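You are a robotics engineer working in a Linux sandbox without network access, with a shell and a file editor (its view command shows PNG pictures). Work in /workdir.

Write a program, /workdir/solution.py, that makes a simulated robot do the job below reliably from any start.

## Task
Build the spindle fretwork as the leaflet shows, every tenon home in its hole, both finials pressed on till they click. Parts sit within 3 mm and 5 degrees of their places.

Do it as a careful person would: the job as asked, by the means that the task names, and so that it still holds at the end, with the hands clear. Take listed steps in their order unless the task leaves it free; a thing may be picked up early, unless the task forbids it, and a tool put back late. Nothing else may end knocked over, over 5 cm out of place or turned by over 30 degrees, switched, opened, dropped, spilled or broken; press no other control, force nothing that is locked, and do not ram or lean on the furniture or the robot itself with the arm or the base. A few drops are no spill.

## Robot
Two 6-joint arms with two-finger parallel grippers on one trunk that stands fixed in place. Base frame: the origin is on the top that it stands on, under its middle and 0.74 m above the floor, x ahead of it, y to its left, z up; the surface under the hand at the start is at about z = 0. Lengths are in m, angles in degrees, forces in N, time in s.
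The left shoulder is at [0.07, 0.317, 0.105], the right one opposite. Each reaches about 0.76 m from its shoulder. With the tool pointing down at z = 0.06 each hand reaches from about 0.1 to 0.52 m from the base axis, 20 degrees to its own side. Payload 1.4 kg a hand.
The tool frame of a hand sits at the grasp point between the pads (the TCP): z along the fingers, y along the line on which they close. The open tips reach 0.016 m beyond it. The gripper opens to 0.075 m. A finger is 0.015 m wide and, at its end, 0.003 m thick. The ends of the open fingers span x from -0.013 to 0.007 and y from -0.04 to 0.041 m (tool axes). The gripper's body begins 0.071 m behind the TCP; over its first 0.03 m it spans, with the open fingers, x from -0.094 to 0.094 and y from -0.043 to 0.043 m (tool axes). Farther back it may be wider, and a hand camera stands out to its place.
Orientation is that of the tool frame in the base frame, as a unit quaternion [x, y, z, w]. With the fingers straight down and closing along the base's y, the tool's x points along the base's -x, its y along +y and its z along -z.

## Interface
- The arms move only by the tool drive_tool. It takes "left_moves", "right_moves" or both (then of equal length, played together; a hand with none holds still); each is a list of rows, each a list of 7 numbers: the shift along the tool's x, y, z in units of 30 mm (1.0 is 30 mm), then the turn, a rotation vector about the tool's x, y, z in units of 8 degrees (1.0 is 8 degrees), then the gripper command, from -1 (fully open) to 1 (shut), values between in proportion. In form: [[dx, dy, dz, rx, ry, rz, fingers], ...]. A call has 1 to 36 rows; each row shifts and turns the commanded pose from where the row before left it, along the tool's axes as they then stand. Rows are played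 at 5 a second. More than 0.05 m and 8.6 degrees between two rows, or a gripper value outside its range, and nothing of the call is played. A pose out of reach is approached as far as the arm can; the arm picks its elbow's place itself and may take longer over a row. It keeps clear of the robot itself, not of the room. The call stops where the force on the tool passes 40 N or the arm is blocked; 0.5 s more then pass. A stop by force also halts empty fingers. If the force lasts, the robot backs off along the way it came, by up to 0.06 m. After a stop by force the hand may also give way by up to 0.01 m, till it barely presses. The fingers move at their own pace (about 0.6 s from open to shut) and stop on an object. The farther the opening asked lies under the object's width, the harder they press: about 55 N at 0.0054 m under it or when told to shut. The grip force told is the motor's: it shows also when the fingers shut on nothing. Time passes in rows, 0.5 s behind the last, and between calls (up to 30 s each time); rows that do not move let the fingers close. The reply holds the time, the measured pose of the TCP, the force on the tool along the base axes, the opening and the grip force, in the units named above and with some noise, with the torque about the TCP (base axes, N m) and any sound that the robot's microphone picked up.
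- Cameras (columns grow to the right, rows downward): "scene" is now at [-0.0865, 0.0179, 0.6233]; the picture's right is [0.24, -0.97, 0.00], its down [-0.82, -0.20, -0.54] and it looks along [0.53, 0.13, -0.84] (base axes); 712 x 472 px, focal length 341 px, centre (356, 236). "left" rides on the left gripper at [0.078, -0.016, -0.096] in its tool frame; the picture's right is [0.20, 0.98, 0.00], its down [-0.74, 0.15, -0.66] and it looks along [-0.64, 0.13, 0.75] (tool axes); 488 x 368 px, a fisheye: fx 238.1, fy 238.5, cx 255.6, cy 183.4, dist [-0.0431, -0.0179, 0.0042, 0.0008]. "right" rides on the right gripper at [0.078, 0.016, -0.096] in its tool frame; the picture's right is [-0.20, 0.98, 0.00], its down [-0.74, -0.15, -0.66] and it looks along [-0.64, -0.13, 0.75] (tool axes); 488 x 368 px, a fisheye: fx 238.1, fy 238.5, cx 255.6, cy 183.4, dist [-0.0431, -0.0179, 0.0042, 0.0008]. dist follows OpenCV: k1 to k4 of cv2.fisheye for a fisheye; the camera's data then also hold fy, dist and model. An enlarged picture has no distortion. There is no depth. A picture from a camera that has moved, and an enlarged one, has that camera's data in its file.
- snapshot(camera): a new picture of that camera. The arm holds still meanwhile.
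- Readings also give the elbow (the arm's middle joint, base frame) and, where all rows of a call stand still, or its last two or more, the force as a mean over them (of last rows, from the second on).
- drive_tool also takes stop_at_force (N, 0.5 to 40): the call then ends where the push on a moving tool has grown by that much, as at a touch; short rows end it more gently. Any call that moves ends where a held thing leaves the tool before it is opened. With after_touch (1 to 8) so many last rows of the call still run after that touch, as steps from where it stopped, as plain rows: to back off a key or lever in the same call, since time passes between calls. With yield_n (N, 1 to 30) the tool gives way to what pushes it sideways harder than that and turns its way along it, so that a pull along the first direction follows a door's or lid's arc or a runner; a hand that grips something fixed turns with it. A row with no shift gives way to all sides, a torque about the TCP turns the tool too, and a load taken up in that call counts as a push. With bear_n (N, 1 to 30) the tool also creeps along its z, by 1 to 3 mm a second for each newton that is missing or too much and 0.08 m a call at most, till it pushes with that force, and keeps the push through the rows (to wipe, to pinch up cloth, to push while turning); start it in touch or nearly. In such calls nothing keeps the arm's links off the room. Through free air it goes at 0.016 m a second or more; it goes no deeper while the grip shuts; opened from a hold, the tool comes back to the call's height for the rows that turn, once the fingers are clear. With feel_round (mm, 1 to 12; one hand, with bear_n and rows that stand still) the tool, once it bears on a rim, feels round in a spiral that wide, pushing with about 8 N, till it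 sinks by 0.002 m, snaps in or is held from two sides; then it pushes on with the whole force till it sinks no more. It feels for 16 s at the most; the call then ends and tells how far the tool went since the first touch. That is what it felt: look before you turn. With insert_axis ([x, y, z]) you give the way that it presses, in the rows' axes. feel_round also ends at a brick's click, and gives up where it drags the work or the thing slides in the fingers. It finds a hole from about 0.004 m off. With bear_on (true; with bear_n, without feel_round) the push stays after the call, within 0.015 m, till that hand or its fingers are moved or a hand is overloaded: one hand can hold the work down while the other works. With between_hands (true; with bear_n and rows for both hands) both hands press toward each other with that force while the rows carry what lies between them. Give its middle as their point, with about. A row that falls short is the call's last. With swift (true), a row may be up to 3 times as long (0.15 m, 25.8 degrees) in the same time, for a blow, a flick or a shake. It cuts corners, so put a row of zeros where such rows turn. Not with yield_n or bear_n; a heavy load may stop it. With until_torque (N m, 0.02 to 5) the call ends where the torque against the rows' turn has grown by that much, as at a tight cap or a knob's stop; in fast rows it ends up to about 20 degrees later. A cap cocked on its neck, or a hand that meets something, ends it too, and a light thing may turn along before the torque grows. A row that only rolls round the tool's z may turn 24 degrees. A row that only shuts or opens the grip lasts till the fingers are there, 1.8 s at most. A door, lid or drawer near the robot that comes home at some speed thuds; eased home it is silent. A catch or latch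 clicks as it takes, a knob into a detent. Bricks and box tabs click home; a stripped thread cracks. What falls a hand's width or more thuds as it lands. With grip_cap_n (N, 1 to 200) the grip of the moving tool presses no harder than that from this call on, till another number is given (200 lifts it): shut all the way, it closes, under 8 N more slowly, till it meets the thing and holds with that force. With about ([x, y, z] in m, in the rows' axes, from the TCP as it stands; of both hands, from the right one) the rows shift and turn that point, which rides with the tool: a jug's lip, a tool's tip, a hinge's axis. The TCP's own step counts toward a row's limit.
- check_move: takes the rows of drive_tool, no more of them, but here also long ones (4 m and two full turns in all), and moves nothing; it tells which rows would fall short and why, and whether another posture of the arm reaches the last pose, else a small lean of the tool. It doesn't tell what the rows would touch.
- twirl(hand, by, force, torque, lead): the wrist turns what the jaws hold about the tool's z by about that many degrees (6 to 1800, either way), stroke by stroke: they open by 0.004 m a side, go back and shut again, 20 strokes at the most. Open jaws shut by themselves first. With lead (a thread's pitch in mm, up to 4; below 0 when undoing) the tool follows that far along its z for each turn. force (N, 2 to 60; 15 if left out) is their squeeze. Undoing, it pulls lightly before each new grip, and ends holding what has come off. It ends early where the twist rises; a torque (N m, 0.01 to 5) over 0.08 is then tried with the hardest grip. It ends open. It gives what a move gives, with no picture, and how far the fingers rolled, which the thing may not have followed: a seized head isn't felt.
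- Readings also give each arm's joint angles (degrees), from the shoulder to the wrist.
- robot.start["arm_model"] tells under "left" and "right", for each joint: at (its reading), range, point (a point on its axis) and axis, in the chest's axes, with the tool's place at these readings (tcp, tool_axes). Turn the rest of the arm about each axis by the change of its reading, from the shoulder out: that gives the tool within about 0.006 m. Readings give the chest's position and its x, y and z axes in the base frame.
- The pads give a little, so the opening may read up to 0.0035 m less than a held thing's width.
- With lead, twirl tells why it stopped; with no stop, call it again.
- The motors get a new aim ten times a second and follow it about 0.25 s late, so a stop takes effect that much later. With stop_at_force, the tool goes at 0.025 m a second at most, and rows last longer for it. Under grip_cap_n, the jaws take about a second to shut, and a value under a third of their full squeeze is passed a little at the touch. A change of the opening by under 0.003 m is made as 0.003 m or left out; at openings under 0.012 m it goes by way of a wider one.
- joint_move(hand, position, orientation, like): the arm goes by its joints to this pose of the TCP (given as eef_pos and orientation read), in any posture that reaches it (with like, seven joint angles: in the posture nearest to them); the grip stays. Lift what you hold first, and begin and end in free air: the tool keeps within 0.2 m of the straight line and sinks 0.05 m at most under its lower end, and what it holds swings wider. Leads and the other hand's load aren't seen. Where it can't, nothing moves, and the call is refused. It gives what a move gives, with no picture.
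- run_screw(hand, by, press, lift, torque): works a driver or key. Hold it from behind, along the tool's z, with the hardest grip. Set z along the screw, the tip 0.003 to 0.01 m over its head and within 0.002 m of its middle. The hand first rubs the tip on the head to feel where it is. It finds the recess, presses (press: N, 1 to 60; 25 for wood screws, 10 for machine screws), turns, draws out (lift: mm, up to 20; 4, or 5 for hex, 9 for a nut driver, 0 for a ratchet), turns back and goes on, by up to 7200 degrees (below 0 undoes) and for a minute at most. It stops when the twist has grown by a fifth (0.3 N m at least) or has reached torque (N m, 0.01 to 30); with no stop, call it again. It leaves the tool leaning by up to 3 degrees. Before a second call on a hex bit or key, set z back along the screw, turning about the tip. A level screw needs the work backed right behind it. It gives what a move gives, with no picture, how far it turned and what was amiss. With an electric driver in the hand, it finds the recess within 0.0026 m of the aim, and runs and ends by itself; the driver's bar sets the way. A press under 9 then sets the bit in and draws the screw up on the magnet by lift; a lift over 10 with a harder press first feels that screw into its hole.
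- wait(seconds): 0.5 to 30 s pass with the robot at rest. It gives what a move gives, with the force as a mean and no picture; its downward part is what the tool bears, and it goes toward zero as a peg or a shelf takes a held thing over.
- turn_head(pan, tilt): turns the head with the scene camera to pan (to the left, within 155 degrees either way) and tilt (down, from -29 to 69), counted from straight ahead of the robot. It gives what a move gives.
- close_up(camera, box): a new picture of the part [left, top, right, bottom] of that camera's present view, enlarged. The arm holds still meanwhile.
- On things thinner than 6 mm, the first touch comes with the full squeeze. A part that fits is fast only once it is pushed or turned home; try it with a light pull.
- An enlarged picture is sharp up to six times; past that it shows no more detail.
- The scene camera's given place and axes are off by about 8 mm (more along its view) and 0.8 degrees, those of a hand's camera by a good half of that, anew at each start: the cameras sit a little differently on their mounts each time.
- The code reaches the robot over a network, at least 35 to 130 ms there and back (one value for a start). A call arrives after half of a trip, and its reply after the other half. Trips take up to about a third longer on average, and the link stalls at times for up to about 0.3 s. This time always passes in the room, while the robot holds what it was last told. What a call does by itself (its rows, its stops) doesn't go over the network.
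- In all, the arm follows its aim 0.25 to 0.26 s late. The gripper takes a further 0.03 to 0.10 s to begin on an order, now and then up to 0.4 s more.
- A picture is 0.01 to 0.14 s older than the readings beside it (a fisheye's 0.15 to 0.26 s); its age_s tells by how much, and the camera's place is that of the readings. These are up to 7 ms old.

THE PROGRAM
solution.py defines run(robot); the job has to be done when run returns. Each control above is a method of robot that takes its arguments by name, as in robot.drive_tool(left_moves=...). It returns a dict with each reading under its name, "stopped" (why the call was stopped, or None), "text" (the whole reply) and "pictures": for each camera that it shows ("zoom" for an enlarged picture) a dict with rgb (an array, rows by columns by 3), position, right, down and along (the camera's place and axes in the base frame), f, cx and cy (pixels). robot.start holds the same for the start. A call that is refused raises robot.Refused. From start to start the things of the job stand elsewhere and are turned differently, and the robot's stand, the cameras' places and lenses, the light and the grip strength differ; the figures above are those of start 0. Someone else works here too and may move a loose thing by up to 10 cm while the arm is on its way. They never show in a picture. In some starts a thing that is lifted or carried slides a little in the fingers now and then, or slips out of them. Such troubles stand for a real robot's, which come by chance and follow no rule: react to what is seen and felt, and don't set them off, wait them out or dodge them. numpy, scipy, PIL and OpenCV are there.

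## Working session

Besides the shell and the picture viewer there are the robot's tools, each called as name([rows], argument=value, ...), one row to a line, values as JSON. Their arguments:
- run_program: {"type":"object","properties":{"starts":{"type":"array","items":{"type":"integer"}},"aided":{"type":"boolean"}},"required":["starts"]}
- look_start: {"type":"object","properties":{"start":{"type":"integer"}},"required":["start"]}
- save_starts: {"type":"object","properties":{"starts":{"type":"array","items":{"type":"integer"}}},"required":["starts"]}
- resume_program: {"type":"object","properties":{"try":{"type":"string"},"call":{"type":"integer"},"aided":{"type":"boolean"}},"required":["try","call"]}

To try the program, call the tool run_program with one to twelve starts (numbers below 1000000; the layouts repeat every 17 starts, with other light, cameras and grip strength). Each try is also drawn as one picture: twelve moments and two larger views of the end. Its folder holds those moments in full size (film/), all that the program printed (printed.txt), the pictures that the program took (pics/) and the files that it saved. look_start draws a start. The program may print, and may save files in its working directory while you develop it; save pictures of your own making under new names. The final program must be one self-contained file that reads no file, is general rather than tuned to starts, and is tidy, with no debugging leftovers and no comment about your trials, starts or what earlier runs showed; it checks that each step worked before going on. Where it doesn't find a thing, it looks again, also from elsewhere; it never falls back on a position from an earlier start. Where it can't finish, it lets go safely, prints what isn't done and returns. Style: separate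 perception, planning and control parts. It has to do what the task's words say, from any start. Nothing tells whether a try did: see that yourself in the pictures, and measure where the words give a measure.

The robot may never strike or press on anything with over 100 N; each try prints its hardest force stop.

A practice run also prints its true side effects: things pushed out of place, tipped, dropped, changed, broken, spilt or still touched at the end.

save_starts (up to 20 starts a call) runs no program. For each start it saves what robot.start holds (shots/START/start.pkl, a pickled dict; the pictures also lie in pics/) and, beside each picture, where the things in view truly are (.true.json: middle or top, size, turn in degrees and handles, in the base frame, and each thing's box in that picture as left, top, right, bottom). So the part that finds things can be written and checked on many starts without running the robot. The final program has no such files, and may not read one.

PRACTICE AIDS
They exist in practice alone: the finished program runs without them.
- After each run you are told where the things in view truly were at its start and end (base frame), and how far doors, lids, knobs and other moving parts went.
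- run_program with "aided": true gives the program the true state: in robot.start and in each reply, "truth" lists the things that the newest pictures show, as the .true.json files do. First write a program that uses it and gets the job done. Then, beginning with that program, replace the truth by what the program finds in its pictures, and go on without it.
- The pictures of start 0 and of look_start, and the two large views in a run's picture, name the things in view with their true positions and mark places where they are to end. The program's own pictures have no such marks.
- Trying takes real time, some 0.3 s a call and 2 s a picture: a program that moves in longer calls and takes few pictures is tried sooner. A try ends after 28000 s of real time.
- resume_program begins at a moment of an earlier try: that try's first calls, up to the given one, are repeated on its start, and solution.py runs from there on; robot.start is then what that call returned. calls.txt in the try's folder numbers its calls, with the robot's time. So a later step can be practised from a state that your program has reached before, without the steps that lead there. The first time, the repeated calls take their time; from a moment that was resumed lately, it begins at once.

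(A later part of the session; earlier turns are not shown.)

```bash
cd /workdir && ls && wc src/*.py
```

```text
__pycache__
exp
pics
runs
shots
solution.py
src
src_v1
src_v2
src_v3
src_v4
src_v5
start0
   341   1965  14739 src/a_geometry.py
   130    980   6497 src/b_arm.py
   207   1396  10957 src/c1_align.py
   272   1356  11950 src/c2_belief.py
   158   1017   8640 src/c3_eyes.py
   148   1113   8308 src/c4_find.py
   455   3308  24062 src/d_plan.py
   167   1134   9089 src/e_control.py
   180    937   9203 src/f1_survey.py
   187   1226  10602 src/f2_handling.py
   188    889   8511 src/g_job.py
  2433  15321 122558 total
```

```bash
cd /workdir && cat src/f2_handling.py src/g_job.py
```

```text
# ======================================================================================
# Control: handling the parts
# ======================================================================================

ENTRY = 4 * MM
NUDGES = np.array([(0, 0), (0, 0), (2, 0), (-2, 0), (0, 2), (0, -2)]) * MM


class Handling:
    """Takes parts up, seats them and presses them home, watching them all the way."""

    def __init__(self, survey):
        self.survey, self.world, self.eyes, self.scene = survey, survey.world, survey.eyes, survey.scene
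        self.belief, self.grip, self.origin = survey.world.belief, None, None

    def sight_loose(self, hand, part):
        """Checks on a part that is about to be taken."""
        view = self.eyes.shoot(hand.camera, part.outline(), 15 * MM)
        if view is not None:
            self.eyes.observe_setting(view, hand.camera, part.parent, part)
            leeways = [slid(part, 2, 3), slid(part, 7, 10)] if part.parent is TABLE else [LEANING, spread(1, 2)]
            if self.eyes.observe(view, hand.camera, part, leeways):
                return
        self.survey.doubt(part)
        raise Trouble("the %s is not where it was" % part.kind)

    def sight_held(self, hand, part, base=TABLE):
        """Finds how a part sits in the fingers and where the base under it is.

        The scene camera helps out where the hand's own fails, and with the top rail and the finials, of which that sees little."""
        self.belief.loosen(part.place, in_fingers(part, 0.3, 0.3))
        leeways, held, setting = [in_fingers(part, 3, 3), in_fingers(part, 10, 8), in_fingers(part, 16, 22)], [], []
        for camera in (hand.camera, self.scene):
            below = base is not TABLE and (base.kind in RODS or camera is self.scene)
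            view = self.eyes.shoot(camera, np.r_[part.outline(), base.outline(90 * MM)] if below else part.outline(), 15 * MM)
            if view is not None:
                held.append(self.eyes.observe(view, camera, part, () if verdict(held) else leeways))
                setting.append(self.eyes.observe_setting(view, camera, base, part))
            if verdict(held) and verdict(setting) and (base is TABLE or part.kind not in ("top rail", "finial")):
                return
        if verdict(setting) is False:
            raise Trouble("what the %s goes onto is not where it was" % part.kind)
        if verdict(held) is False or not verdict(held) and base is TABLE:
            raise Trouble("the %s is not in the fingers as it should be" % part.kind)

    def pick(self, hand, plan):
        part, base, self.grip = plan.part, plan.part.parent, plan.grip
        hand.set_fingers(plan.grip.opening)
        hand.travel(backed_off(part.pose() @ plan.tool))
        self.sight_loose(hand, part)
        if not best_station(Obstacles(self.world, hand.arm, plan.grip.opening - MM), [approach(part.pose() @ plan.tool)], 0):
            raise Trouble("the way to the %s is not free" % part.kind)
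        hand.glide(backed_off(part.pose() @ plan.tool, 18 * MM))
        self.sight_loose(hand, part)
        hand.settle(part.pose() @ plan.tool, 1 * MM, step=5 * MM)
        hand.set_fingers(0)
        if not -4.5 * MM < hand.arm.gap - plan.grip.width < 1.5 * MM:
            raise Trouble("the fingers missed the %s" % part.kind)
        held, self.origin = inverse(plan.tool), Seat(part.kind, base, part.place.value, 12 if base is TABLE else 19)
        self.belief.set_down(part, hand.arm, held, respread(spread((1.5, 0.4, 1.5), (0.7, 2, 0.7)), held))
        self.lift_clear(hand, part, 0 if base is TABLE else base.shape.size[2])
        self.shake_up(base)

    def lift_clear(self, hand, part, level):
        """Raises a held part till it is seen to hang above that level."""
        for _ in range(3):
            hand.withdraw(max(level + 12 * MM - part.outline()[:, 2].min(), 8 * MM) * UP)
            self.sight_held(hand, part)
            if part.outline()[:, 2].min() > level + 4 * MM:
                return
        raise Trouble("the %s does not come clear" % part.kind)

    def line_up(self, hand, part, seat, like):
        """Brings the leading points of a held part right above where they go in."""
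        for attempt in range(6):
            self.sight_held(hand, part, seat.base)
            aim, points = seat.tool_for(part, seat.stroke + 4 * MM, like), carry(part.place.value, part.ends())
            miss = np.linalg.norm(hand.miss(aim, points)[:, :2], axis=1).max()
            doubt = np.sqrt(np.trace(self.belief.predict(seat, part)[1][:2, :2]))
            if seat.base is TABLE or attempt and max(miss, doubt - 0.5 * MM) < (0.6 + 0.35 * attempt) * MM:
                return
            hand.settle(aim, 0.6 * MM, points)
        raise Trouble("the %s cannot be lined up with its place" % part.kind)

    def enter(self, hand, part, seat, like):
        """Feels a held part a little way into its seat; gives the tool's pose that would have it home and the points that bear."""
        across = unit(like[:3, 1] * [1, 1, 0])
        for attempt, nudge in enumerate(NUDGES @ [np.cross(across, UP), across]):
            self.line_up(hand, part, seat, like)
            seated = shifted(seat.tool_for(part, seat.stroke, like), nudge - seat.stroke * UP)
            points = carry(part.place.value, part.ends()) if part.kind == "top rail" else [self.grip.contact]
            if hand.push(seated, points, seat.stroke - ENTRY, np.inf, 11 if attempt else 7) < seat.stroke - ENTRY + 0.5 * MM:
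                return seated, points
            hand.glide(seat.tool_for(part, seat.stroke + HOVER, like))
        raise Trouble("the %s does not go into its place" % part.kind)

    def put(self, hand, seat, plan):
        """Carries the held part to its seat, lowers it in and lets go; a top rail that stands on a rod's tip is lifted off again."""
        part, like = plan.part, seat.pose() @ plan.tool
        hand.travel(seat.tool_for(part, seat.stroke + HOVER, like))
        seated, points = self.enter(hand, part, seat, like)
        snaps, balked = hand.snaps, False
        try:
            hand.push(seated, points, seat.slack, 4, 6 if seat.base is TABLE else 22)
            if part.kind == "top rail" and seat.base is not TABLE and part.balks < 2:
                self.belief.loosen(part.place, in_fingers(part, 2, 2))
                self.sight_held(hand, part, seat.base)
                balked = seat.height_of(part) > 8 * MM
        finally:
            part.clicked, part.balks = hand.snaps > snaps, part.balks + balked
            if not balked:
                self.let_go(hand, part, seat.base)
        if balked:
            self.lift_clear(hand, part, seat.pose()[2, 3] + seat.stroke)
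        elif seat.base is not TABLE:
            self.inspect(hand.camera, part, seat)

    def let_go(self, hand, part, base):
        hand.set_fingers(self.grip.opening)
        self.belief.hand_over(part, base)
        self.belief.loosen(part.place, slid(part, 2, 4) + spread(1, 2) if base is TABLE else spread(0.5, 0.5))
        self.shake_up(base)
        hand.back_off()

    def shake_up(self, base):
        """Allows for what the touch of a hand may have done to the base and to what it stands on."""
        while base is not TABLE:
            self.belief.loosen(base.place, slid(base, 1, 0.4) if base.parent is TABLE else 0.1 * LEANING)
            base = base.parent

    def inspect(self, camera, part, seat):
        """Looks how a part stands on its seat, with the scene camera too if need be; tells as Eyes.gauge does."""
        way = np.concatenate([carry(shifted(seat.pose(), height * UP) @ inverse(part.pose()), part.outline())
                              for height in (0, seat.stroke)])
        sightings = []
        for camera in (self.scene, camera) if part.kind == "top rail" else (camera, self.scene):
            view = not verdict(sightings) and self.eyes.shoot(camera, way, 20 * MM)
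            if view:
                self.eyes.observe_setting(view, camera, seat.base, part)
                sightings.append(self.judge(view, camera, part, seat))
        return verdict(sightings)

    def judge(self, view, camera, part, seat):
        """Tells if a part is seen on its seat and notes if it is home; each press that it has had speaks for that."""
        seen, allowed = self.eyes.gauge(view, camera, part, seat), (1.7 + 0.6 * part.presses) * MM
        if seen is not None:
            low = seen and seat.height_of(part) < allowed
            if low and part.kind in RODS:
                self.belief.bring_down(seat, part)
            upright = seat.lean_of(part) < allowed + 1.3 * MM
            part.home = low and upright and (part.kind != "finial" or part.clicked or part.presses >= 3)
        return seen

    def press(self, hand, seat, plan):
        """Bears on a part that is not home yet, upright: with the finger tips on a ball, else with the part in the grip."""
        part, grip, planned = plan.part, plan.grip, seat.tool_at(plan)
        hand.set_fingers(grip.opening)
        hand.travel(backed_off(planned, STEP_BACK))
        if self.inspect(hand.camera, part, seat) is False:
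            self.world.forget(part)
            raise Trouble("the %s is not in its place" % part.kind)
        if part.home or stride(planned, seat.tool_at(plan)) > 6 * MM:
            return
        hand.glide(backed_off(seat.tool_at(plan), STEP_BACK))
        hand.settle(shifted(seat.tool_at(plan), (0 if grip.pinch else 3 * MM) * UP), step=5 * MM)
        hand.set_fingers(0 if grip.pinch else grip.width)
        snaps, most = hand.snaps, min(29 + 3 * part.presses, 36)
        try:
            firm = most if part.kind == "finial" else 5 + 5 * part.presses
            hand.push(seat.pose() @ plan.tool, [grip.contact], 0, firm, most)
        finally:
            part.clicked, part.presses = part.clicked or hand.snaps > snaps, part.presses + 1
            hand.set_fingers(grip.opening)
            self.shake_up(seat.base)
            hand.back_off(STEP_BACK)
        self.inspect(hand.camera, part, seat)

    def get_clear(self, hand):
        """After a mishap: forgets a part that was lost and takes the hand away from whatever it is at."""
        if hand.held() is not None and hand.arm.gap < 4 * MM:
            self.world.forget(hand.held())
        if hand.held() is None and hand.fingers == 1:
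            hand.set_fingers(self.grip.opening)
        if Obstacles(self.world, hand.arm, hand.arm.gap).clearance(hand.arm.joints)[0, 0] < 6 * MM:
            hand.withdraw(25 * MM * (-hand.arm.pose()[:3, 2] if hand.held() is None else UP))


# ======================================================================================
# The job
# ======================================================================================

MOST_SETBACKS = 12
AWKWARD = -9
MISHAPS = (Trouble, ValueError, cv2.error)  # the last two come of a fit that runs away


class Job:
    """Works through the leaflet, always on the first part that is not home."""

    def __init__(self, robot):
        self.survey = Survey(robot)
        self.world, self.handling, self.stuck_at = self.survey.world, Handling(self.survey), None

    def choose(self, plans_for):
        """The best of the plans that each arm can make, with a leaning to the arm at work; that arm is made ready."""
        def liking(plan):
            return plan.merit + plan.arm.learnt + (plan.arm is self.survey.hand.arm)

        arms = sorted(self.world.arms.values(), key=lambda arm: arm is not self.survey.hand.arm)
        plan = plans_for(arms[0])
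        if plan is None or plan.merit < -3:
            plan = max(filter(None, (plan, plans_for(arms[1]))), key=liking, default=None)
        if plan is None:
            return None
        known = plan.arm.learnt
        self.survey.use(plan.arm.side)
        return plan if known else self.choose(plans_for)

    def move_aside(self, part, seat, later):
        """Moves a part to a spot from which it is well brought to its seat in the later world; tells if there is one."""
        first, rest = plan_relay(self.world, later, part, seat) or (None, None)
        if first is not None:
            hand = self.survey.use(first.arm.side)
            self.handling.pick(hand, plan_transfer(self.world, hand.arm, part, part.pose(), rest, [first.grip]) or first)
            part.moved_aside = True
            self.put_down(hand, [rest])
        return first is not None

    def look_ahead(self):
        """Moves the balls and finials that the growing fretwork would put out of reach."""
        for step in (("ball", 4), ("finial", 1)):
            for part in self.world.free_parts(step[0]):
                later = foreseen(self.world, step)
                ease = ease_of_taking(later, part)
                if ease < -6 and not part.moved_aside and ease_of_taking(self.world, part) > ease + 2:
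                    self.move_aside(part, seat_for(later, *step), later)

    def fetch(self, seat):
        """Takes up a part for the seat; if no arm can well bring one there in one go, first moves one to a better spot."""
        parts, grips = self.world.free_parts(seat.kind), grips_for(seat.kind)
        if not parts:
            raise Trouble("no %s is to be found" % seat.kind)
        plan = self.choose(lambda arm: best_plan(plan_transfer(self.world, arm, part, part.pose(), seat, grips) for part in parts))
        for part in parts:
            if (plan is None or plan.merit < AWKWARD and not part.moved_aside) and self.move_aside(part, seat, self.world):
                return
        if plan is None:
            raise Trouble("no arm can bring a %s to its place" % seat.kind)
        self.handling.pick(self.survey.hand, plan)

    def put_down(self, hand, seats):
        """Puts the held part on the first of the seats that the arm can reach, else back where it came from, else aside."""
        def all_seats():
            yield from seats
            if self.handling.origin.base in (TABLE, *self.world.things):
                yield self.handling.origin
            for slack in (0, 6):
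                yield from sorted(rests_for(self.world, part, slack),
                                  key=lambda rest: (rest.base is TABLE, np.linalg.norm(rest.pose()[:3, 3] - part.middle())))

        part = hand.held()
        for seat in all_seats():
            plan = plan_leaving(self.world, hand.arm, part, seat, self.handling.grip, inverse(part.place.value))
            if plan is not None:
                self.handling.put(hand, seat, plan)
            if hand.held() is None:
                return
        raise Trouble("there is no place to put the %s" % part.kind)

    def finish(self, part, seat):
        if part.presses >= 6:
            raise Trouble("the %s does not go home" % part.kind)
        plan = self.choose(lambda arm: plan_pressing(self.world, arm, part, seat))
        if plan is None:
            raise Trouble("no arm can press the %s home" % part.kind)
        self.handling.press(self.survey.hand, seat, plan)

    def advance(self, kind, hole):
        """Does the next thing for one step."""
        seat, hand = seat_for(self.world, kind, hole), self.survey.hand
        part = occupant(self.world, seat)
        if hand.held() is not None:
            self.put_down(hand, [seat] if hand.held().kind == kind and part is None else [])
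        elif part is not None:
            self.finish(part, seat)
        elif kind != "top rail" or self.review()[:1] == [(kind, hole)]:
            self.fetch(seat)

    def review(self):
        """Checks that what has been built is still home and if the next part has dropped into its seat; gives the open steps."""
        self.survey.park()
        world, eyes, scene = self.world, self.survey.eyes, self.survey.scene
        rail, unseen = world.all_of("bottom rail")[0], []
        view = eyes.shoot(scene, np.r_[rail.outline(), rail.outline() + 0.19 * UP], 15 * MM)
        if view and eyes.observe(view, scene, rail, [slid(rail, 3, 2)]):
            for step in STEPS[-3:] if occupant(world, seat_for(world, *STEPS[-3])) else STEPS:
                seat = seat_for(world, *step)
                part = occupant(world, seat)
                if part is None:
                    self.try_seat(view, seat)
                    break
                if self.handling.judge(view, scene, part, seat) is False:
                    unseen.append((part, seat))
        for part, seat in unseen:
            camera = self.survey.view_from_hand(self.survey.sides_by_ease(part.middle())[0], part.middle(), 0, 55, 0.25)
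            if not (camera and self.handling.inspect(camera, part, seat)):
                world.forget(part)
        return open_steps(world)

    def try_seat(self, view, seat):
        """Looks whether a part that has gone missing is in this seat."""
        if seat is not None and len(self.world.all_of(seat.kind)) < KIT[seat.kind]:
            part = self.world.add(seat.kind, seat.base, seat.place, IN_HOLE)
            if not self.handling.judge(view, self.survey.scene, part, seat):
                self.world.forget(part)

    def get_ready(self):
        """At the start and after each setback: frees the hands and finds out how things stand."""
        for hand in self.survey.hands.values():
            hand.rise()
        if self.survey.hand is not None:
            self.handling.get_clear(self.survey.hand)
        self.survey.find_frame()
        self.review()
        self.survey.find_kit()
        if self.survey.hand.held() is None:
            self.look_ahead()

    def build(self):
        for _ in range(8 * len(STEPS)):
            steps = open_steps(self.world) or self.review()
            if not steps:
                return
            if steps != self.stuck_at:
                self.world.failures.clear()
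            self.advance(*steps[0])
        raise Trouble("the parts do not stay home")

    def note_setback(self):
        """From the second setback on the same step, the plans keep away from what has failed."""
        steps, hand = open_steps(self.world), self.survey.hand
        if steps == self.stuck_at and hand is not None:
            hand.shun_errand()
        self.stuck_at = steps

    def wind_up(self):
        """Puts aside whatever is still held and takes the arms away."""
        hand = self.survey.hand
        if hand is not None:
            self.handling.get_clear(hand)
            if hand.held() is not None:
                self.put_down(hand, [])
        self.survey.park()

    def do(self):
        for _ in range(MOST_SETBACKS):
            try:
                self.get_ready()
                self.build()
                print("The fretwork is built.")
                return
            except MISHAPS as trouble:
                print("Setback: %s." % trouble)
                self.note_setback()
        try:
            self.wind_up()
        except MISHAPS as trouble:
            print("While winding up: %s." % trouble)
        print("Not done: " + ", ".join("the %s at hole %d" % step for step in open_steps(self.world)))


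def run(robot):
    Job(robot).do()
```

```bash
cd /workdir && cat src/d_plan.py
```

```text
# ======================================================================================
# Planning
# ======================================================================================

class Trouble(Exception):
    """A step did not go as planned; it may be tried anew."""


BACK_OFF = 45 * MM
STEP_BACK = 25 * MM
HOVER = 7 * MM


class Fence:
    """The space known to be free of other things: over the kit, widening upward, and high up round the arms' feet."""

    CEILING = 0.63
    DISCS = np.array([(x, y * sign) for x, y in ((0.06, 0.3), (-0.14, 0.38)) for sign in (-1, 1)])

    def __init__(self, ground):
        feet = [arm_foot(side)[:2] for side in SIDES]
        self.sides = ConvexHull(np.array(ground + feet)).equations if ground else None

    def distance(self, points):
        """How far inside the points are."""
        flat, z = points[:, :2], points[:, 2]
        inside = np.minimum(0.27 - cdist(flat, self.DISCS).min(1), z - 0.2)
        if self.sides is not None:
            inside = np.maximum(inside, 15 * MM + 0.3 * z - (flat @ self.sides[:, :2].T + self.sides[:, 2]).max(1))
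        return np.minimum(inside, self.CEILING - z)


class Obstacles:
    """What one arm, with a given finger gap and whatever it holds, has to keep clear of."""

    def __init__(self, world, arm, gap, loaded=True, ignore=()):
        self.arm, self.gap, self.fence = arm, gap, Fence(world.ground)
        self.failures = [tool for failed, tool in world.failures if failed is arm]
        held = world.riders(arm)
        self.load = np.zeros((0, 4))
        for thing in held if loaded else ():
            balls = thing.shape.spheres()
            self.load = np.r_[self.load, np.c_[carry(relative(arm, thing), balls[:, :3]), balls[:, 3]]]
        self.solids = [(thing.shape, thing.pose()) for thing in world.things if thing not in held and thing not in ignore]
        self.solids += [(other.body(PARKED[side]), np.eye(4)) for side, other in world.arms.items() if other is not arm]
        self.solids.append((POLE, np.eye(4)))

    def add(self, shape, T):
        self.solids.append((shape, T))
        return self

    def clearance(self, joints, table_factor=1.0):
        """For each posture, the least distance to anything (up to 40 mm) and how far the arm is inside the fence."""
        centres, radii = self.arm.balls_at(joints, self.gap, self.load)
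        trunk = len(LINK_BALLS[0]) + len(LINK_BALLS[1])
        hand = trunk + len(LINK_BALLS[2]) + len(LINK_BALLS[3])
        own = np.linalg.norm(centres[:, hand::3, None] - centres[:, None, :trunk], axis=3) - radii[hand::3, None] - radii[:trunk]
        fenced = self.fence.distance(centres[:, trunk:].reshape(-1, 3)).reshape(len(centres), -1) - radii[trunk:]
        centres, radii = centres[:, len(LINK_BALLS[0]) + 2:], radii[len(LINK_BALLS[0]) + 2:]
        points, radii = centres.reshape(-1, 3), np.tile(radii, len(centres))
        room = np.minimum(table_factor * (points[:, 2] - radii), 40 * MM)
        for shape, T in self.solids:
            near = ((points - carry(T, shape.middle)) ** 2).sum(1) < (shape.reach + radii + 40 * MM) ** 2
            if near.any():
                room[near] = np.minimum(room[near], shape.distance(carry(inverse(T), points[near])) - radii[near])
        own = np.minimum(own.min((1, 2)) + 5 * MM, foot_clearance(self.arm.side, joints, self.gap))
        return np.array([np.minimum(room.reshape(len(centres), -1).min(1), own), fenced.min(1)])


def joint_travel(change):
    """Roughly how far (m) the hand moves with a change of posture."""
    return np.linalg.norm(change * [0.45, 0.45, 0.4, 0.35, 0.3, 0.2], axis=-1)


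def between(a, b, step):
    return np.linspace(a, b, 2 + int(joint_travel(b - a) / step))


def plan_route(obstacles, start, goal, rng):
    """Postures from start to goal between which the arm can move freely, with a wide berth if there is room for it."""
    route = find_route(obstacles, start, goal, rng, 22 * MM, 1200) or find_route(obstacles, start, goal, rng, 10 * MM, 4000)
    if route is None:
        raise Trouble("no free way for the %s arm" % obstacles.arm.side)
    return route


def find_route(obstacles, start, goal, rng, berth, attempts):
    """Grows two random trees together; the clearance asked for rises from what the ends have to the berth."""
    ends, side = np.array([start, goal]), obstacles.arm.side
    tight, least_room = obstacles.clearance(ends), min(joint_room(side, ends).min() - 0.01, 0)

    def free(a, b):
        path = between(a, b, 10 * MM)
        away = joint_travel(path[:, None] - ends)
        needed = (tight[:, None] - [[[1.5 * MM]], [[5 * MM]]] + berth * np.maximum(away - 0.02, 0) / 0.15).min(2)
        needed = np.minimum(needed, [[berth], [0]])
        return (joint_room(side, path) >= least_room).all() and (obstacles.clearance(path) >= needed).all()

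    def nearest(tree, posture):
        return tree[joint_travel(np.array([branch[-1] for branch in tree]) - posture).argmin()]

    def draw(tree, hard):
        """A posture to grow toward: roughly on the way, a step upward from one in the tree, or tucked in or raised high."""
        sample = start + rng.random() * (goal - start) + rng.normal((0, -12, -15, 0, 0, 0), (20, 20, 25, 25, 20, 25)) * DEG
        if rng.random() < 0.35:
            tool = tool_pose(side, tree[-1 - int(len(tree) * rng.random() ** 2)][-1]) @ pose(rot_exp(rng.normal(0, 6 * DEG, 3)))
            raised = joints_for(side, shifted(tool, rng.normal(0.035 * UP, 0.015)))
            return sample if raised is None else raised
        if hard and rng.random() < 0.5:
            sample[1:] = (TUCKED if rng.random() < 0.75 else RAISED)[1:] + rng.normal(0, 3, 5) * DEG
        return sample

    if free(start, goal):
        return [start, goal]
    trees = [[start]], [[goal]]
    for attempt in range(attempts):
        grown, other = trees[attempt % 2], trees[1 - attempt % 2]
        sample = draw(grown, attempt > 40)
        branch = nearest(grown, sample)
        tip = branch[-1] + (sample - branch[-1]) * min(1, rng.uniform(0.03, 0.2) / joint_travel(sample - branch[-1]))
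        if free(branch[-1], tip):
            grown.append(branch + [tip])
            for meeting in (nearest(other, tip), other[-1]):
                if free(tip, meeting[-1]):
                    route = grown[-1] + meeting[::-1]
                    return shorten(route[::-1] if attempt % 2 else route, free)
    return None


def shorten(route, free):
    route = [route[0]] + [posture for a, b in zip(route, route[1:]) for posture in between(a, b, 0.06)[1:]]
    short, at = [route[0]], 0
    while at < len(route) - 1:
        at = next((k for k in range(len(route) - 1, at + 1, -1) if free(route[at], route[k])), at + 1)
        short.append(route[at])
    return short


class Grip:
    """A way to hold a part: a point of it (mm) lies between the pads, depth beyond the TCP; the tilt counts from its z."""

    def __init__(self, point, depth, tilt_deg, width, merit, roll_deg=0, pinch=True):
        self.contact = np.array([0 if pinch else 4, 0, depth]) * MM
        self.tool = pose(rot_y(np.pi - tilt_deg * DEG) @ rot_z(roll_deg * DEG), np.array(point) * MM) @ pose(p=-self.contact)
        self.tilt, self.width, self.merit, self.pinch = tilt_deg * DEG, width * MM, merit, pinch
        self.opening = self.width + (16 if pinch else 7) * MM


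def grips_for(kind):
    """A little tilt keeps the soft wrist right above the part; much tilt is for parts that lie on their side."""
    if kind == "top rail":
        return [Grip((along, 0, 9), 9.5, tilt, 40, -abs(along) / 40 - abs(tilt) / 60)
                for along in range(-125, 126, 25) for tilt in (-32, -20, 10, 20, 32)]
    steep = (55, 62, 70, 80, 90, -90, -80, -70)
    if kind == "finial":
        return [Grip((0, 0, 7), 6.5, tilt, 24, -abs(abs(tilt) - 70) / 25) for tilt in steep]
    if kind == "ball":
        return [Grip((0, 0, 0), 5.5, tilt, 29, -abs(tilt - 22) / 15) for tilt in (12, 16, 20, 25, 30, 36, 45, *steep[:5])]
    height, width = {"post": (112, 28), "spindle": (119, 14)}.get(kind, (114, 10))
    return ([Grip((0, 0, height), 0, tilt, width, -(abs(tilt - 14) / 12) ** 1.7) for tilt in (12, 16, 20, 25, 30, 38)]
            + [Grip((0, 0, height), 5 if kind == "post" else 11, tilt, width, -3 - abs(tilt) / 30) for tilt in steep])


# Further places by which a lying rod can be held: height and width (mm).
WAISTS = {"post": ((13, 28), (65, 24.8)), "spindle": ((6, 17.6), (40, 23), (96, 18)),
          "low dowel": ((4, 17.6), (55, 10), (85, 10)), "high dowel": ((4, 17.6), (40, 13), (90, 10))}


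def spare_grips(kind):
    """Further grips that will do for moving a part to a better spot; a finial can also be held end to end."""
    if kind == "ball":
        return [Grip((0, 0, 0), 5.5, tilt, 29, -1) for tilt in (-45, -30, -20, -10, 0, 6)]
    if kind in RODS:
        return [Grip((0, 0, height), max(16.5 - width / 2, 5), tilt, width, -4 - abs(height - 60) / 40 - abs(abs(tilt) - 90) / 30)
                for height, width in WAISTS[kind] for tilt in (-115, -90, -65, 65, 90, 115)]
    if kind == "top rail":
        return []
    depths = ((7, 0), (11, -1.5))
    return ([Grip((0, 0, 7), depth, sign * tilt, 24, merit - abs(tilt - 90) / 40)
             for depth, merit in depths for tilt in range(48, 136, 7) for sign in (-1, 1)]
            + [Grip((0, 0, 20.5), depth, 90, 41, merit - 2, roll) for depth, merit in depths for roll in (-90, 90)])


def presses_for(part):
    """Ways to bear on a part on its seat; a ball is pushed by the finger tips astride its dowel, tilted to clear the palm."""
    kind = part.kind
    if kind == "ball":
        least = 28 if part.parent.kind == "low dowel" else 11
        return [Grip((0, 0, 13), 16.5, least + more, 12.5, -more / 4, pinch=False) for more in range(0, 16, 3)]
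    if kind == "top rail":
        return [Grip((along, 0, 9), 9.5, tilt, 40, -abs(tilt) / 20) for along in range(-125, 126, 25) for tilt in (-20, 10, 20, 32)]
    height, width = {"finial": (22, 24), "post": (112, 28), "spindle": (119, 14)}.get(kind, (126, 10))
    return [Grip((0, 0, height), 0, tilt, width, -abs(tilt - 11) / 4) for tilt in (9, 11, 13, 15, 17, 20, 24, 30)]


def twins(kind):
    """The turns that leave a part looking the same."""
    turns = [pose(rot_z(a * DEG)) for a in range(0, 360, 180 if kind == "top rail" else 10)]
    return turns + [turn @ pose(rot_x(np.pi)) for turn in turns] if kind == "ball" else turns


def backed_off(tool, distance=BACK_OFF):
    return shifted(tool, -distance * tool[:3, 2])


def approach(tool):
    return [tool, backed_off(tool, BACK_OFF / 2), backed_off(tool)]


def best_station(obstacles, ways, least=1.5 * MM, bonus=lambda number: 0):
    """Of several ways (lists of tool poses), the roomiest that is unlike those that failed: (merit, its number), or None."""
    arm, numbers, postures = obstacles.arm, [], []
    for number, way in enumerate(ways):
        joints = list(itertools.takewhile(lambda found: found is not None, map(arm.joints_at, way)))
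        if len(joints) == len(way):
            numbers.append(number)
            postures.append(joints)
    if not numbers:
        return None
    postures = np.array(postures)
    room = joint_room(arm.side, postures).min(1)
    usable = room > (1 * DEG if least else -1 * DEG)
    if not usable.any():
        return None
    numbers, postures, room = np.array(numbers)[usable], postures[usable], room[usable]
    clearance, fenced = obstacles.clearance(postures.reshape(-1, 6), 4.0).reshape(2, len(postures), -1).min(2)
    merit = (-6 * np.exp(-clearance / (4 * MM)) - 2 * np.exp(-room / (3 * DEG)) + np.minimum(fenced, 0) / (15 * MM)
             - (postures[:, 0, 4] / (45 * DEG)) ** 2 - 0.4 * (postures[:, 0, 5] / (90 * DEG)) ** 2)
    merit += [bonus(k) - sum(5 * np.exp(-stride(ways[k][0], tool) / 0.12) for tool in obstacles.failures) for k in numbers]
    merit[clearance < least] = -np.inf
    return (merit.max(), numbers[merit.argmax()]) if np.isfinite(merit.max()) else None


class Seat:
    """Where a part belongs: a place on its base, entered from above over the stroke (mm) and let go of at the slack."""

    def __init__(self, kind, base, place, stroke, slack=0.0):
        self.kind, self.base, self.place = kind, base, place
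        self.stroke, self.slack, self.unknowns = stroke * MM, slack * MM, base.unknowns

    def pose(self):
        return self.base.pose() @ self.place

    def error_of(self, part):
        """The pose of a part in this seat's frame, without such turns as leave it looking the same."""
        T = relative(self, part)
        if part.kind == "top rail":
            return T @ pose(rot_z(np.pi if T[0, 0] < 0 else 0))
        return pose(rot_onto(UP, T[:3, 2]) if part.kind in RODS else None, T[:3, 3])

    def heights_of(self, part):
        """How far a part, or each end of a rail, stands above this seat."""
        return carry(self.error_of(part), part.ends() * [1, 1, 0])[:, 2]

    def height_of(self, part):
        return self.heights_of(part).max()

    def lean_of(self, part):
        """How far the tip of a rod stands aside from where the top rail is to meet it."""
        return np.linalg.norm(carry(self.error_of(part), 143 * MM * UP)[:2]) if part.kind in RODS else 0.0

    def tool_at(self, plan):
        """The tool's pose for pressing a part, shifted to where that part is now."""
        point = carry(plan.tool, plan.grip.contact)
        return self.pose() @ shifted(plan.tool, carry(self.error_of(plan.part), point) - point)

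    def tool_for(self, part, height, like):
        """The tool's pose, turned as little as can be from like, that has a held part at a height above this seat."""
        held, goal = part.place.value, self.pose()
        R = like[:3, :3] @ held[:3, :3]
        for axis in (2, 0) if isinstance(part.shape, Bar) else (2,):
            R = rot_onto(R[:, axis], goal[:3, axis] * np.sign(R[:, axis] @ goal[:3, axis])) @ R
        return pose(R, goal[:3, 3] + height * (UP if self.base is TABLE else goal[:3, 2])) @ inverse(held)


# The leaflet's steps: each part and the hole of the bottom rail that it goes into or over.
STEPS = (("post", 1), ("post", 7), ("spindle", 3), ("spindle", 5), ("low dowel", 2), ("low dowel", 6), ("high dowel", 4),
         ("ball", 2), ("ball", 4), ("ball", 6), ("top rail", 4), ("finial", 1), ("finial", 7))
ROD_IN_HOLE = {hole: kind for kind, hole in STEPS if kind in RODS}
COLLARS = {"low dowel": 30, "high dowel": 72}


def seat_for(world, kind, hole):
    """The seat of a step, or None while what it rests on is missing."""
    rails = world.all_of("bottom rail")
    if not rails:
        return None
    if kind in RODS:
        return Seat(kind, rails[0], pose(p=rails[0].shape.holes[hole - 1]), 19)
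    if kind == "top rail":
        return Seat(kind, rails[0], pose(p=154 * MM * UP), 30)
    rod = occupant(world, seat_for(world, ROD_IN_HOLE[hole], hole))
    if rod is None:
        return None
    if kind == "finial":
        return Seat(kind, rod, pose(p=148 * MM * UP), 12, 3.5)
    collar = COLLARS[rod.kind]
    return Seat(kind, rod, pose(p=(collar + 13) * MM * UP), 143 - collar, 98 - collar)


def occupant(world, seat):
    parts = world.all_on(seat.base) if seat else []
    return next((part for part in parts if part.kind == seat.kind and np.linalg.norm(relative(seat, part)[:2, 3]) < 15 * MM), None)


def open_steps(world):
    parts = [occupant(world, seat_for(world, *step)) for step in STEPS]
    return [step for step, part in zip(STEPS, parts) if part is None or not part.home]


def foreseen(world, step):
    """The world as it will be when that step is due."""
    later, steps = copy.copy(world), STEPS[:STEPS.index(step)]
    used = [part for kind, _ in steps if kind != step[0] for part in world.free_parts(kind)]
    later.things = [thing for thing in world.things if thing not in used]
    for seat in (seat_for(later, *earlier) for earlier in steps):
        if occupant(later, seat) is None:
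            later.things.append(Thing(seat.kind, seat.base, Unknown(seat.place, 0)))
    return later


class Plan:
    """One arm's way to go about a part: the grip and the tool's pose in the frame of the part or of its seat."""

    def __init__(self, arm, part, grip, tool, merit):
        self.arm, self.part, self.grip, self.tool, self.merit = arm, part, grip, tool, merit


def best_plan(plans):
    return max(filter(None, plans), key=lambda plan: plan.merit, default=None)


def plan_taking(world, arm, part, start, grip):
    """The best way to take up a part that lies at the pose start with this grip, or None."""
    tools = [turn @ grip.tool for turn in twins(part.kind) if (start @ turn @ grip.tool)[2, 2] < -0.3]
    obstacles = Obstacles(world, arm, grip.opening, loaded=False, ignore=[part]).add(part.shape, start)
    lift = (31 if part.kind in RODS and start[2, 2] > 0.9 else 12) * MM * UP
    best = best_station(obstacles, [approach(start @ tool) + [shifted(start @ tool, lift)] for tool in tools])
    return best and Plan(arm, part, grip, tools[best[1]], best[0])


def plan_leaving(world, arm, part, seat, grip, tool):
    """The best way to seat a part that is held like that (the tool's pose in the part's frame), or None."""
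    released = shifted(seat.pose(), seat.slack * UP)
    tools, ways = [], []
    for turned in (turn @ tool for turn in twins(part.kind)):
        hover = arm.joints_at(shifted(seat.pose() @ turned, (seat.stroke + HOVER) * UP))
        if hover is not None and joint_room(arm.side, hover) > 2 * DEG:
            tools.append(turned)
            ways.append(approach(released @ turned))
    obstacles = Obstacles(world, arm, grip.opening, loaded=False, ignore=[part]).add(part.shape, released)
    best = best_station(obstacles, ways)
    return best and Plan(arm, part, grip, tools[best[1]], best[0])


def plan_transfer(world, arm, part, start, seat, grips):
    """The best way for this arm to take a part from the pose start so that it can bring it to the seat, or None."""
    plans = []
    for grip in grips:
        take = plan_taking(world, arm, part, start, grip)
        leave = take and plan_leaving(world, arm, part, seat, grip, take.tool)
        if leave:
            plans.append(Plan(arm, part, grip, take.tool, grip.merit + take.merit + leave.merit))
    return best_plan(plans)


def plan_pressing(world, arm, part, seat):
    """The best way for this arm to press a part from where it is down into its seat, or None."""
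    plans, touched = [], [part, part.parent] if part.kind == "ball" else [part]
    heights = np.maximum(seat.heights_of(part), 0)
    start, along = shifted(seat.pose(), heights.max() * UP), 0.7 * part.ends()[:, 0] @ heights / (heights.sum() + 2 * MM)
    for grip in presses_for(part):
        tools = [turn @ grip.tool for turn in twins(part.kind) if turn[2, 2] > 0]
        ways = [[T @ tool for T in (seat.pose(), blend(seat.pose(), start, 0.5), start)]
                + [backed_off(T @ tool, STEP_BACK) for T in (seat.pose(), start)] for tool in tools]
        best = best_station(Obstacles(world, arm, grip.opening, ignore=touched), ways,
                            bonus=lambda k: -abs(carry(tools[k], grip.contact)[0] - along) / (40 * MM))
        if best:
            plans.append(Plan(arm, part, grip, tools[best[1]], grip.merit + best[0]))
    return best_plan(plans)


def free_holes(world, rack):
    return [hole for hole in rack.shape.holes
            if all(np.linalg.norm(rod.place.value[:2, 3] - hole[:2]) > 10 * MM for rod in world.all_on(rack))]


def rests_for(world, part, slack=0):
    """Seats in which a part can be put aside: free holes of the racks for a rod, then the roomiest spots on the table."""
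    racks = world.all_of("rack") if part.kind in RODS else []
    others = [thing for thing in world.things if thing is not part and thing.parent is TABLE]
    fence, balls, spots, rng = Fence(world.ground), part.shape.spheres(), [], np.random.default_rng(0)
    for spot, yaw in itertools.product(WORK_AREA[8::12, ::12].reshape(-1, 3), range(0, 1 if part.kind == "ball" else 360, 45)):
        if part.kind == "top rail":
            T = pose(rot_z(yaw * DEG), spot)
        else:
            T = resting(part.kind, spot, 0 if part.kind == "ball" else 90 * DEG, yaw * DEG, 0, 0)[1]
        points = carry(T, balls[:, :3])
        room = min([fence.distance(points).min() + 10 * MM, POLE.distance(points).min() - 30 * MM]
                   + [np.linalg.norm(points - arm_foot(side) * [1, 1, 0], axis=1).min() - 0.11 for side in SIDES]
                   + [thing.shape.distance(carry(inverse(thing.pose()), points)).min() for thing in others]) - balls[:, 3].max()
        if room > 22 * MM:
            spots.append((min(room, 50 * MM) + 10 * MM * rng.random(), Seat(part.kind, TABLE, T, 12 + slack, slack)))
    return ([Seat(part.kind, rack, pose(p=hole), 19) for rack in racks for hole in free_holes(world, rack)]
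            + [seat for _, seat in sorted(spots, key=lambda spot: -spot[0])])


def ease_of_taking(world, part):
    """The merit of the best way to take up a part at all; the search ends at an easy one."""
    ease = -np.inf
    for arm, grip in itertools.product(world.arms.values(), grips_for(part.kind) + spare_grips(part.kind)):
        plan = plan_taking(world, arm, part, part.pose(), grip) if ease < -3 else None
        ease = max(ease, plan.merit) if plan else ease
    return ease


def plan_relay(world, later, part, seat):
    """Where to put a part now so that it can be taken anew for its seat in the later world: (first plan, rest), or None."""
    def best_few(plans):
        return sorted(filter(None, plans), key=lambda plan: -plan.merit - plan.grip.merit)[:3]

    grips, takes, leaves, choices = grips_for(part.kind), [], [], []
    for arm in world.arms.values():
        takes += best_few(plan_taking(world, arm, part, part.pose(), grip) for grip in grips + spare_grips(part.kind))
        leaves += best_few(plan_leaving(later, arm, part, seat, grip, grip.tool) for grip in grips)
    for rest in rests_for(world, part) if takes and leaves else ():
        seconds = [(plan_taking(later, leave.arm, part, rest.pose(), leave.grip), leave) for leave in leaves]
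        seconds = [(take.merit + leave.merit + leave.grip.merit, leave.arm) for take, leave in seconds if take]
        for take in takes if len(seconds) >= min(3, len(leaves)) else ():
            first = plan_leaving(world, take.arm, part, rest, take.grip, take.tool)
            if first:
                second = max(merit + (arm is take.arm) for merit, arm in seconds)
                choices.append((take.grip.merit + take.merit + first.merit + second + take.arm.learnt, take, rest))
        if len({rest for _, _, rest in choices}) >= 12:
            break
    return max(choices, key=lambda choice: choice[0])[1:] if choices else None


def plan_viewpoint(world, arm, target, swing_deg, tilt_deg, distance, lowest=0.24):
    """A posture, as near to the wish as can be, in which the hand's camera sees the target ahead of the fingers."""
    eye, outward = world.cameras[arm.side].mount.value[:3, 3], target - arm_foot(arm.side)
    obstacles, choices = Obstacles(world, arm, arm.gap), []
    for swing, tilt, away, aside in itertools.product(range(-75, 76, 15), range(15, 66, 10), np.arange(0.2, 0.6, 0.05), (0, 18)):
        R = rot_z(np.arctan2(outward[1], outward[0]) + swing * DEG) @ rot_y(np.pi - tilt * DEG)
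        tool = pose(R, target - R @ (eye + away * rot_y(-(aside + 4) * DEG)[:, 2]))
        joints = arm.joints_at(tool) if tool[2, 3] >= lowest else None
        if joints is not None and joint_room(arm.side, joints) > 3 * DEG:
            wish = np.array([(swing - swing_deg) / 20, (tilt - tilt_deg) / 20, (away - distance) / 0.08, 1 - aside / 18])
            choices.append((wish @ wish, joints))
    for _, joints in sorted(choices, key=lambda choice: choice[0]):
        if (obstacles.clearance(joints)[:, 0] > (35 * MM, 0)).all():
            return joints
    return None
```

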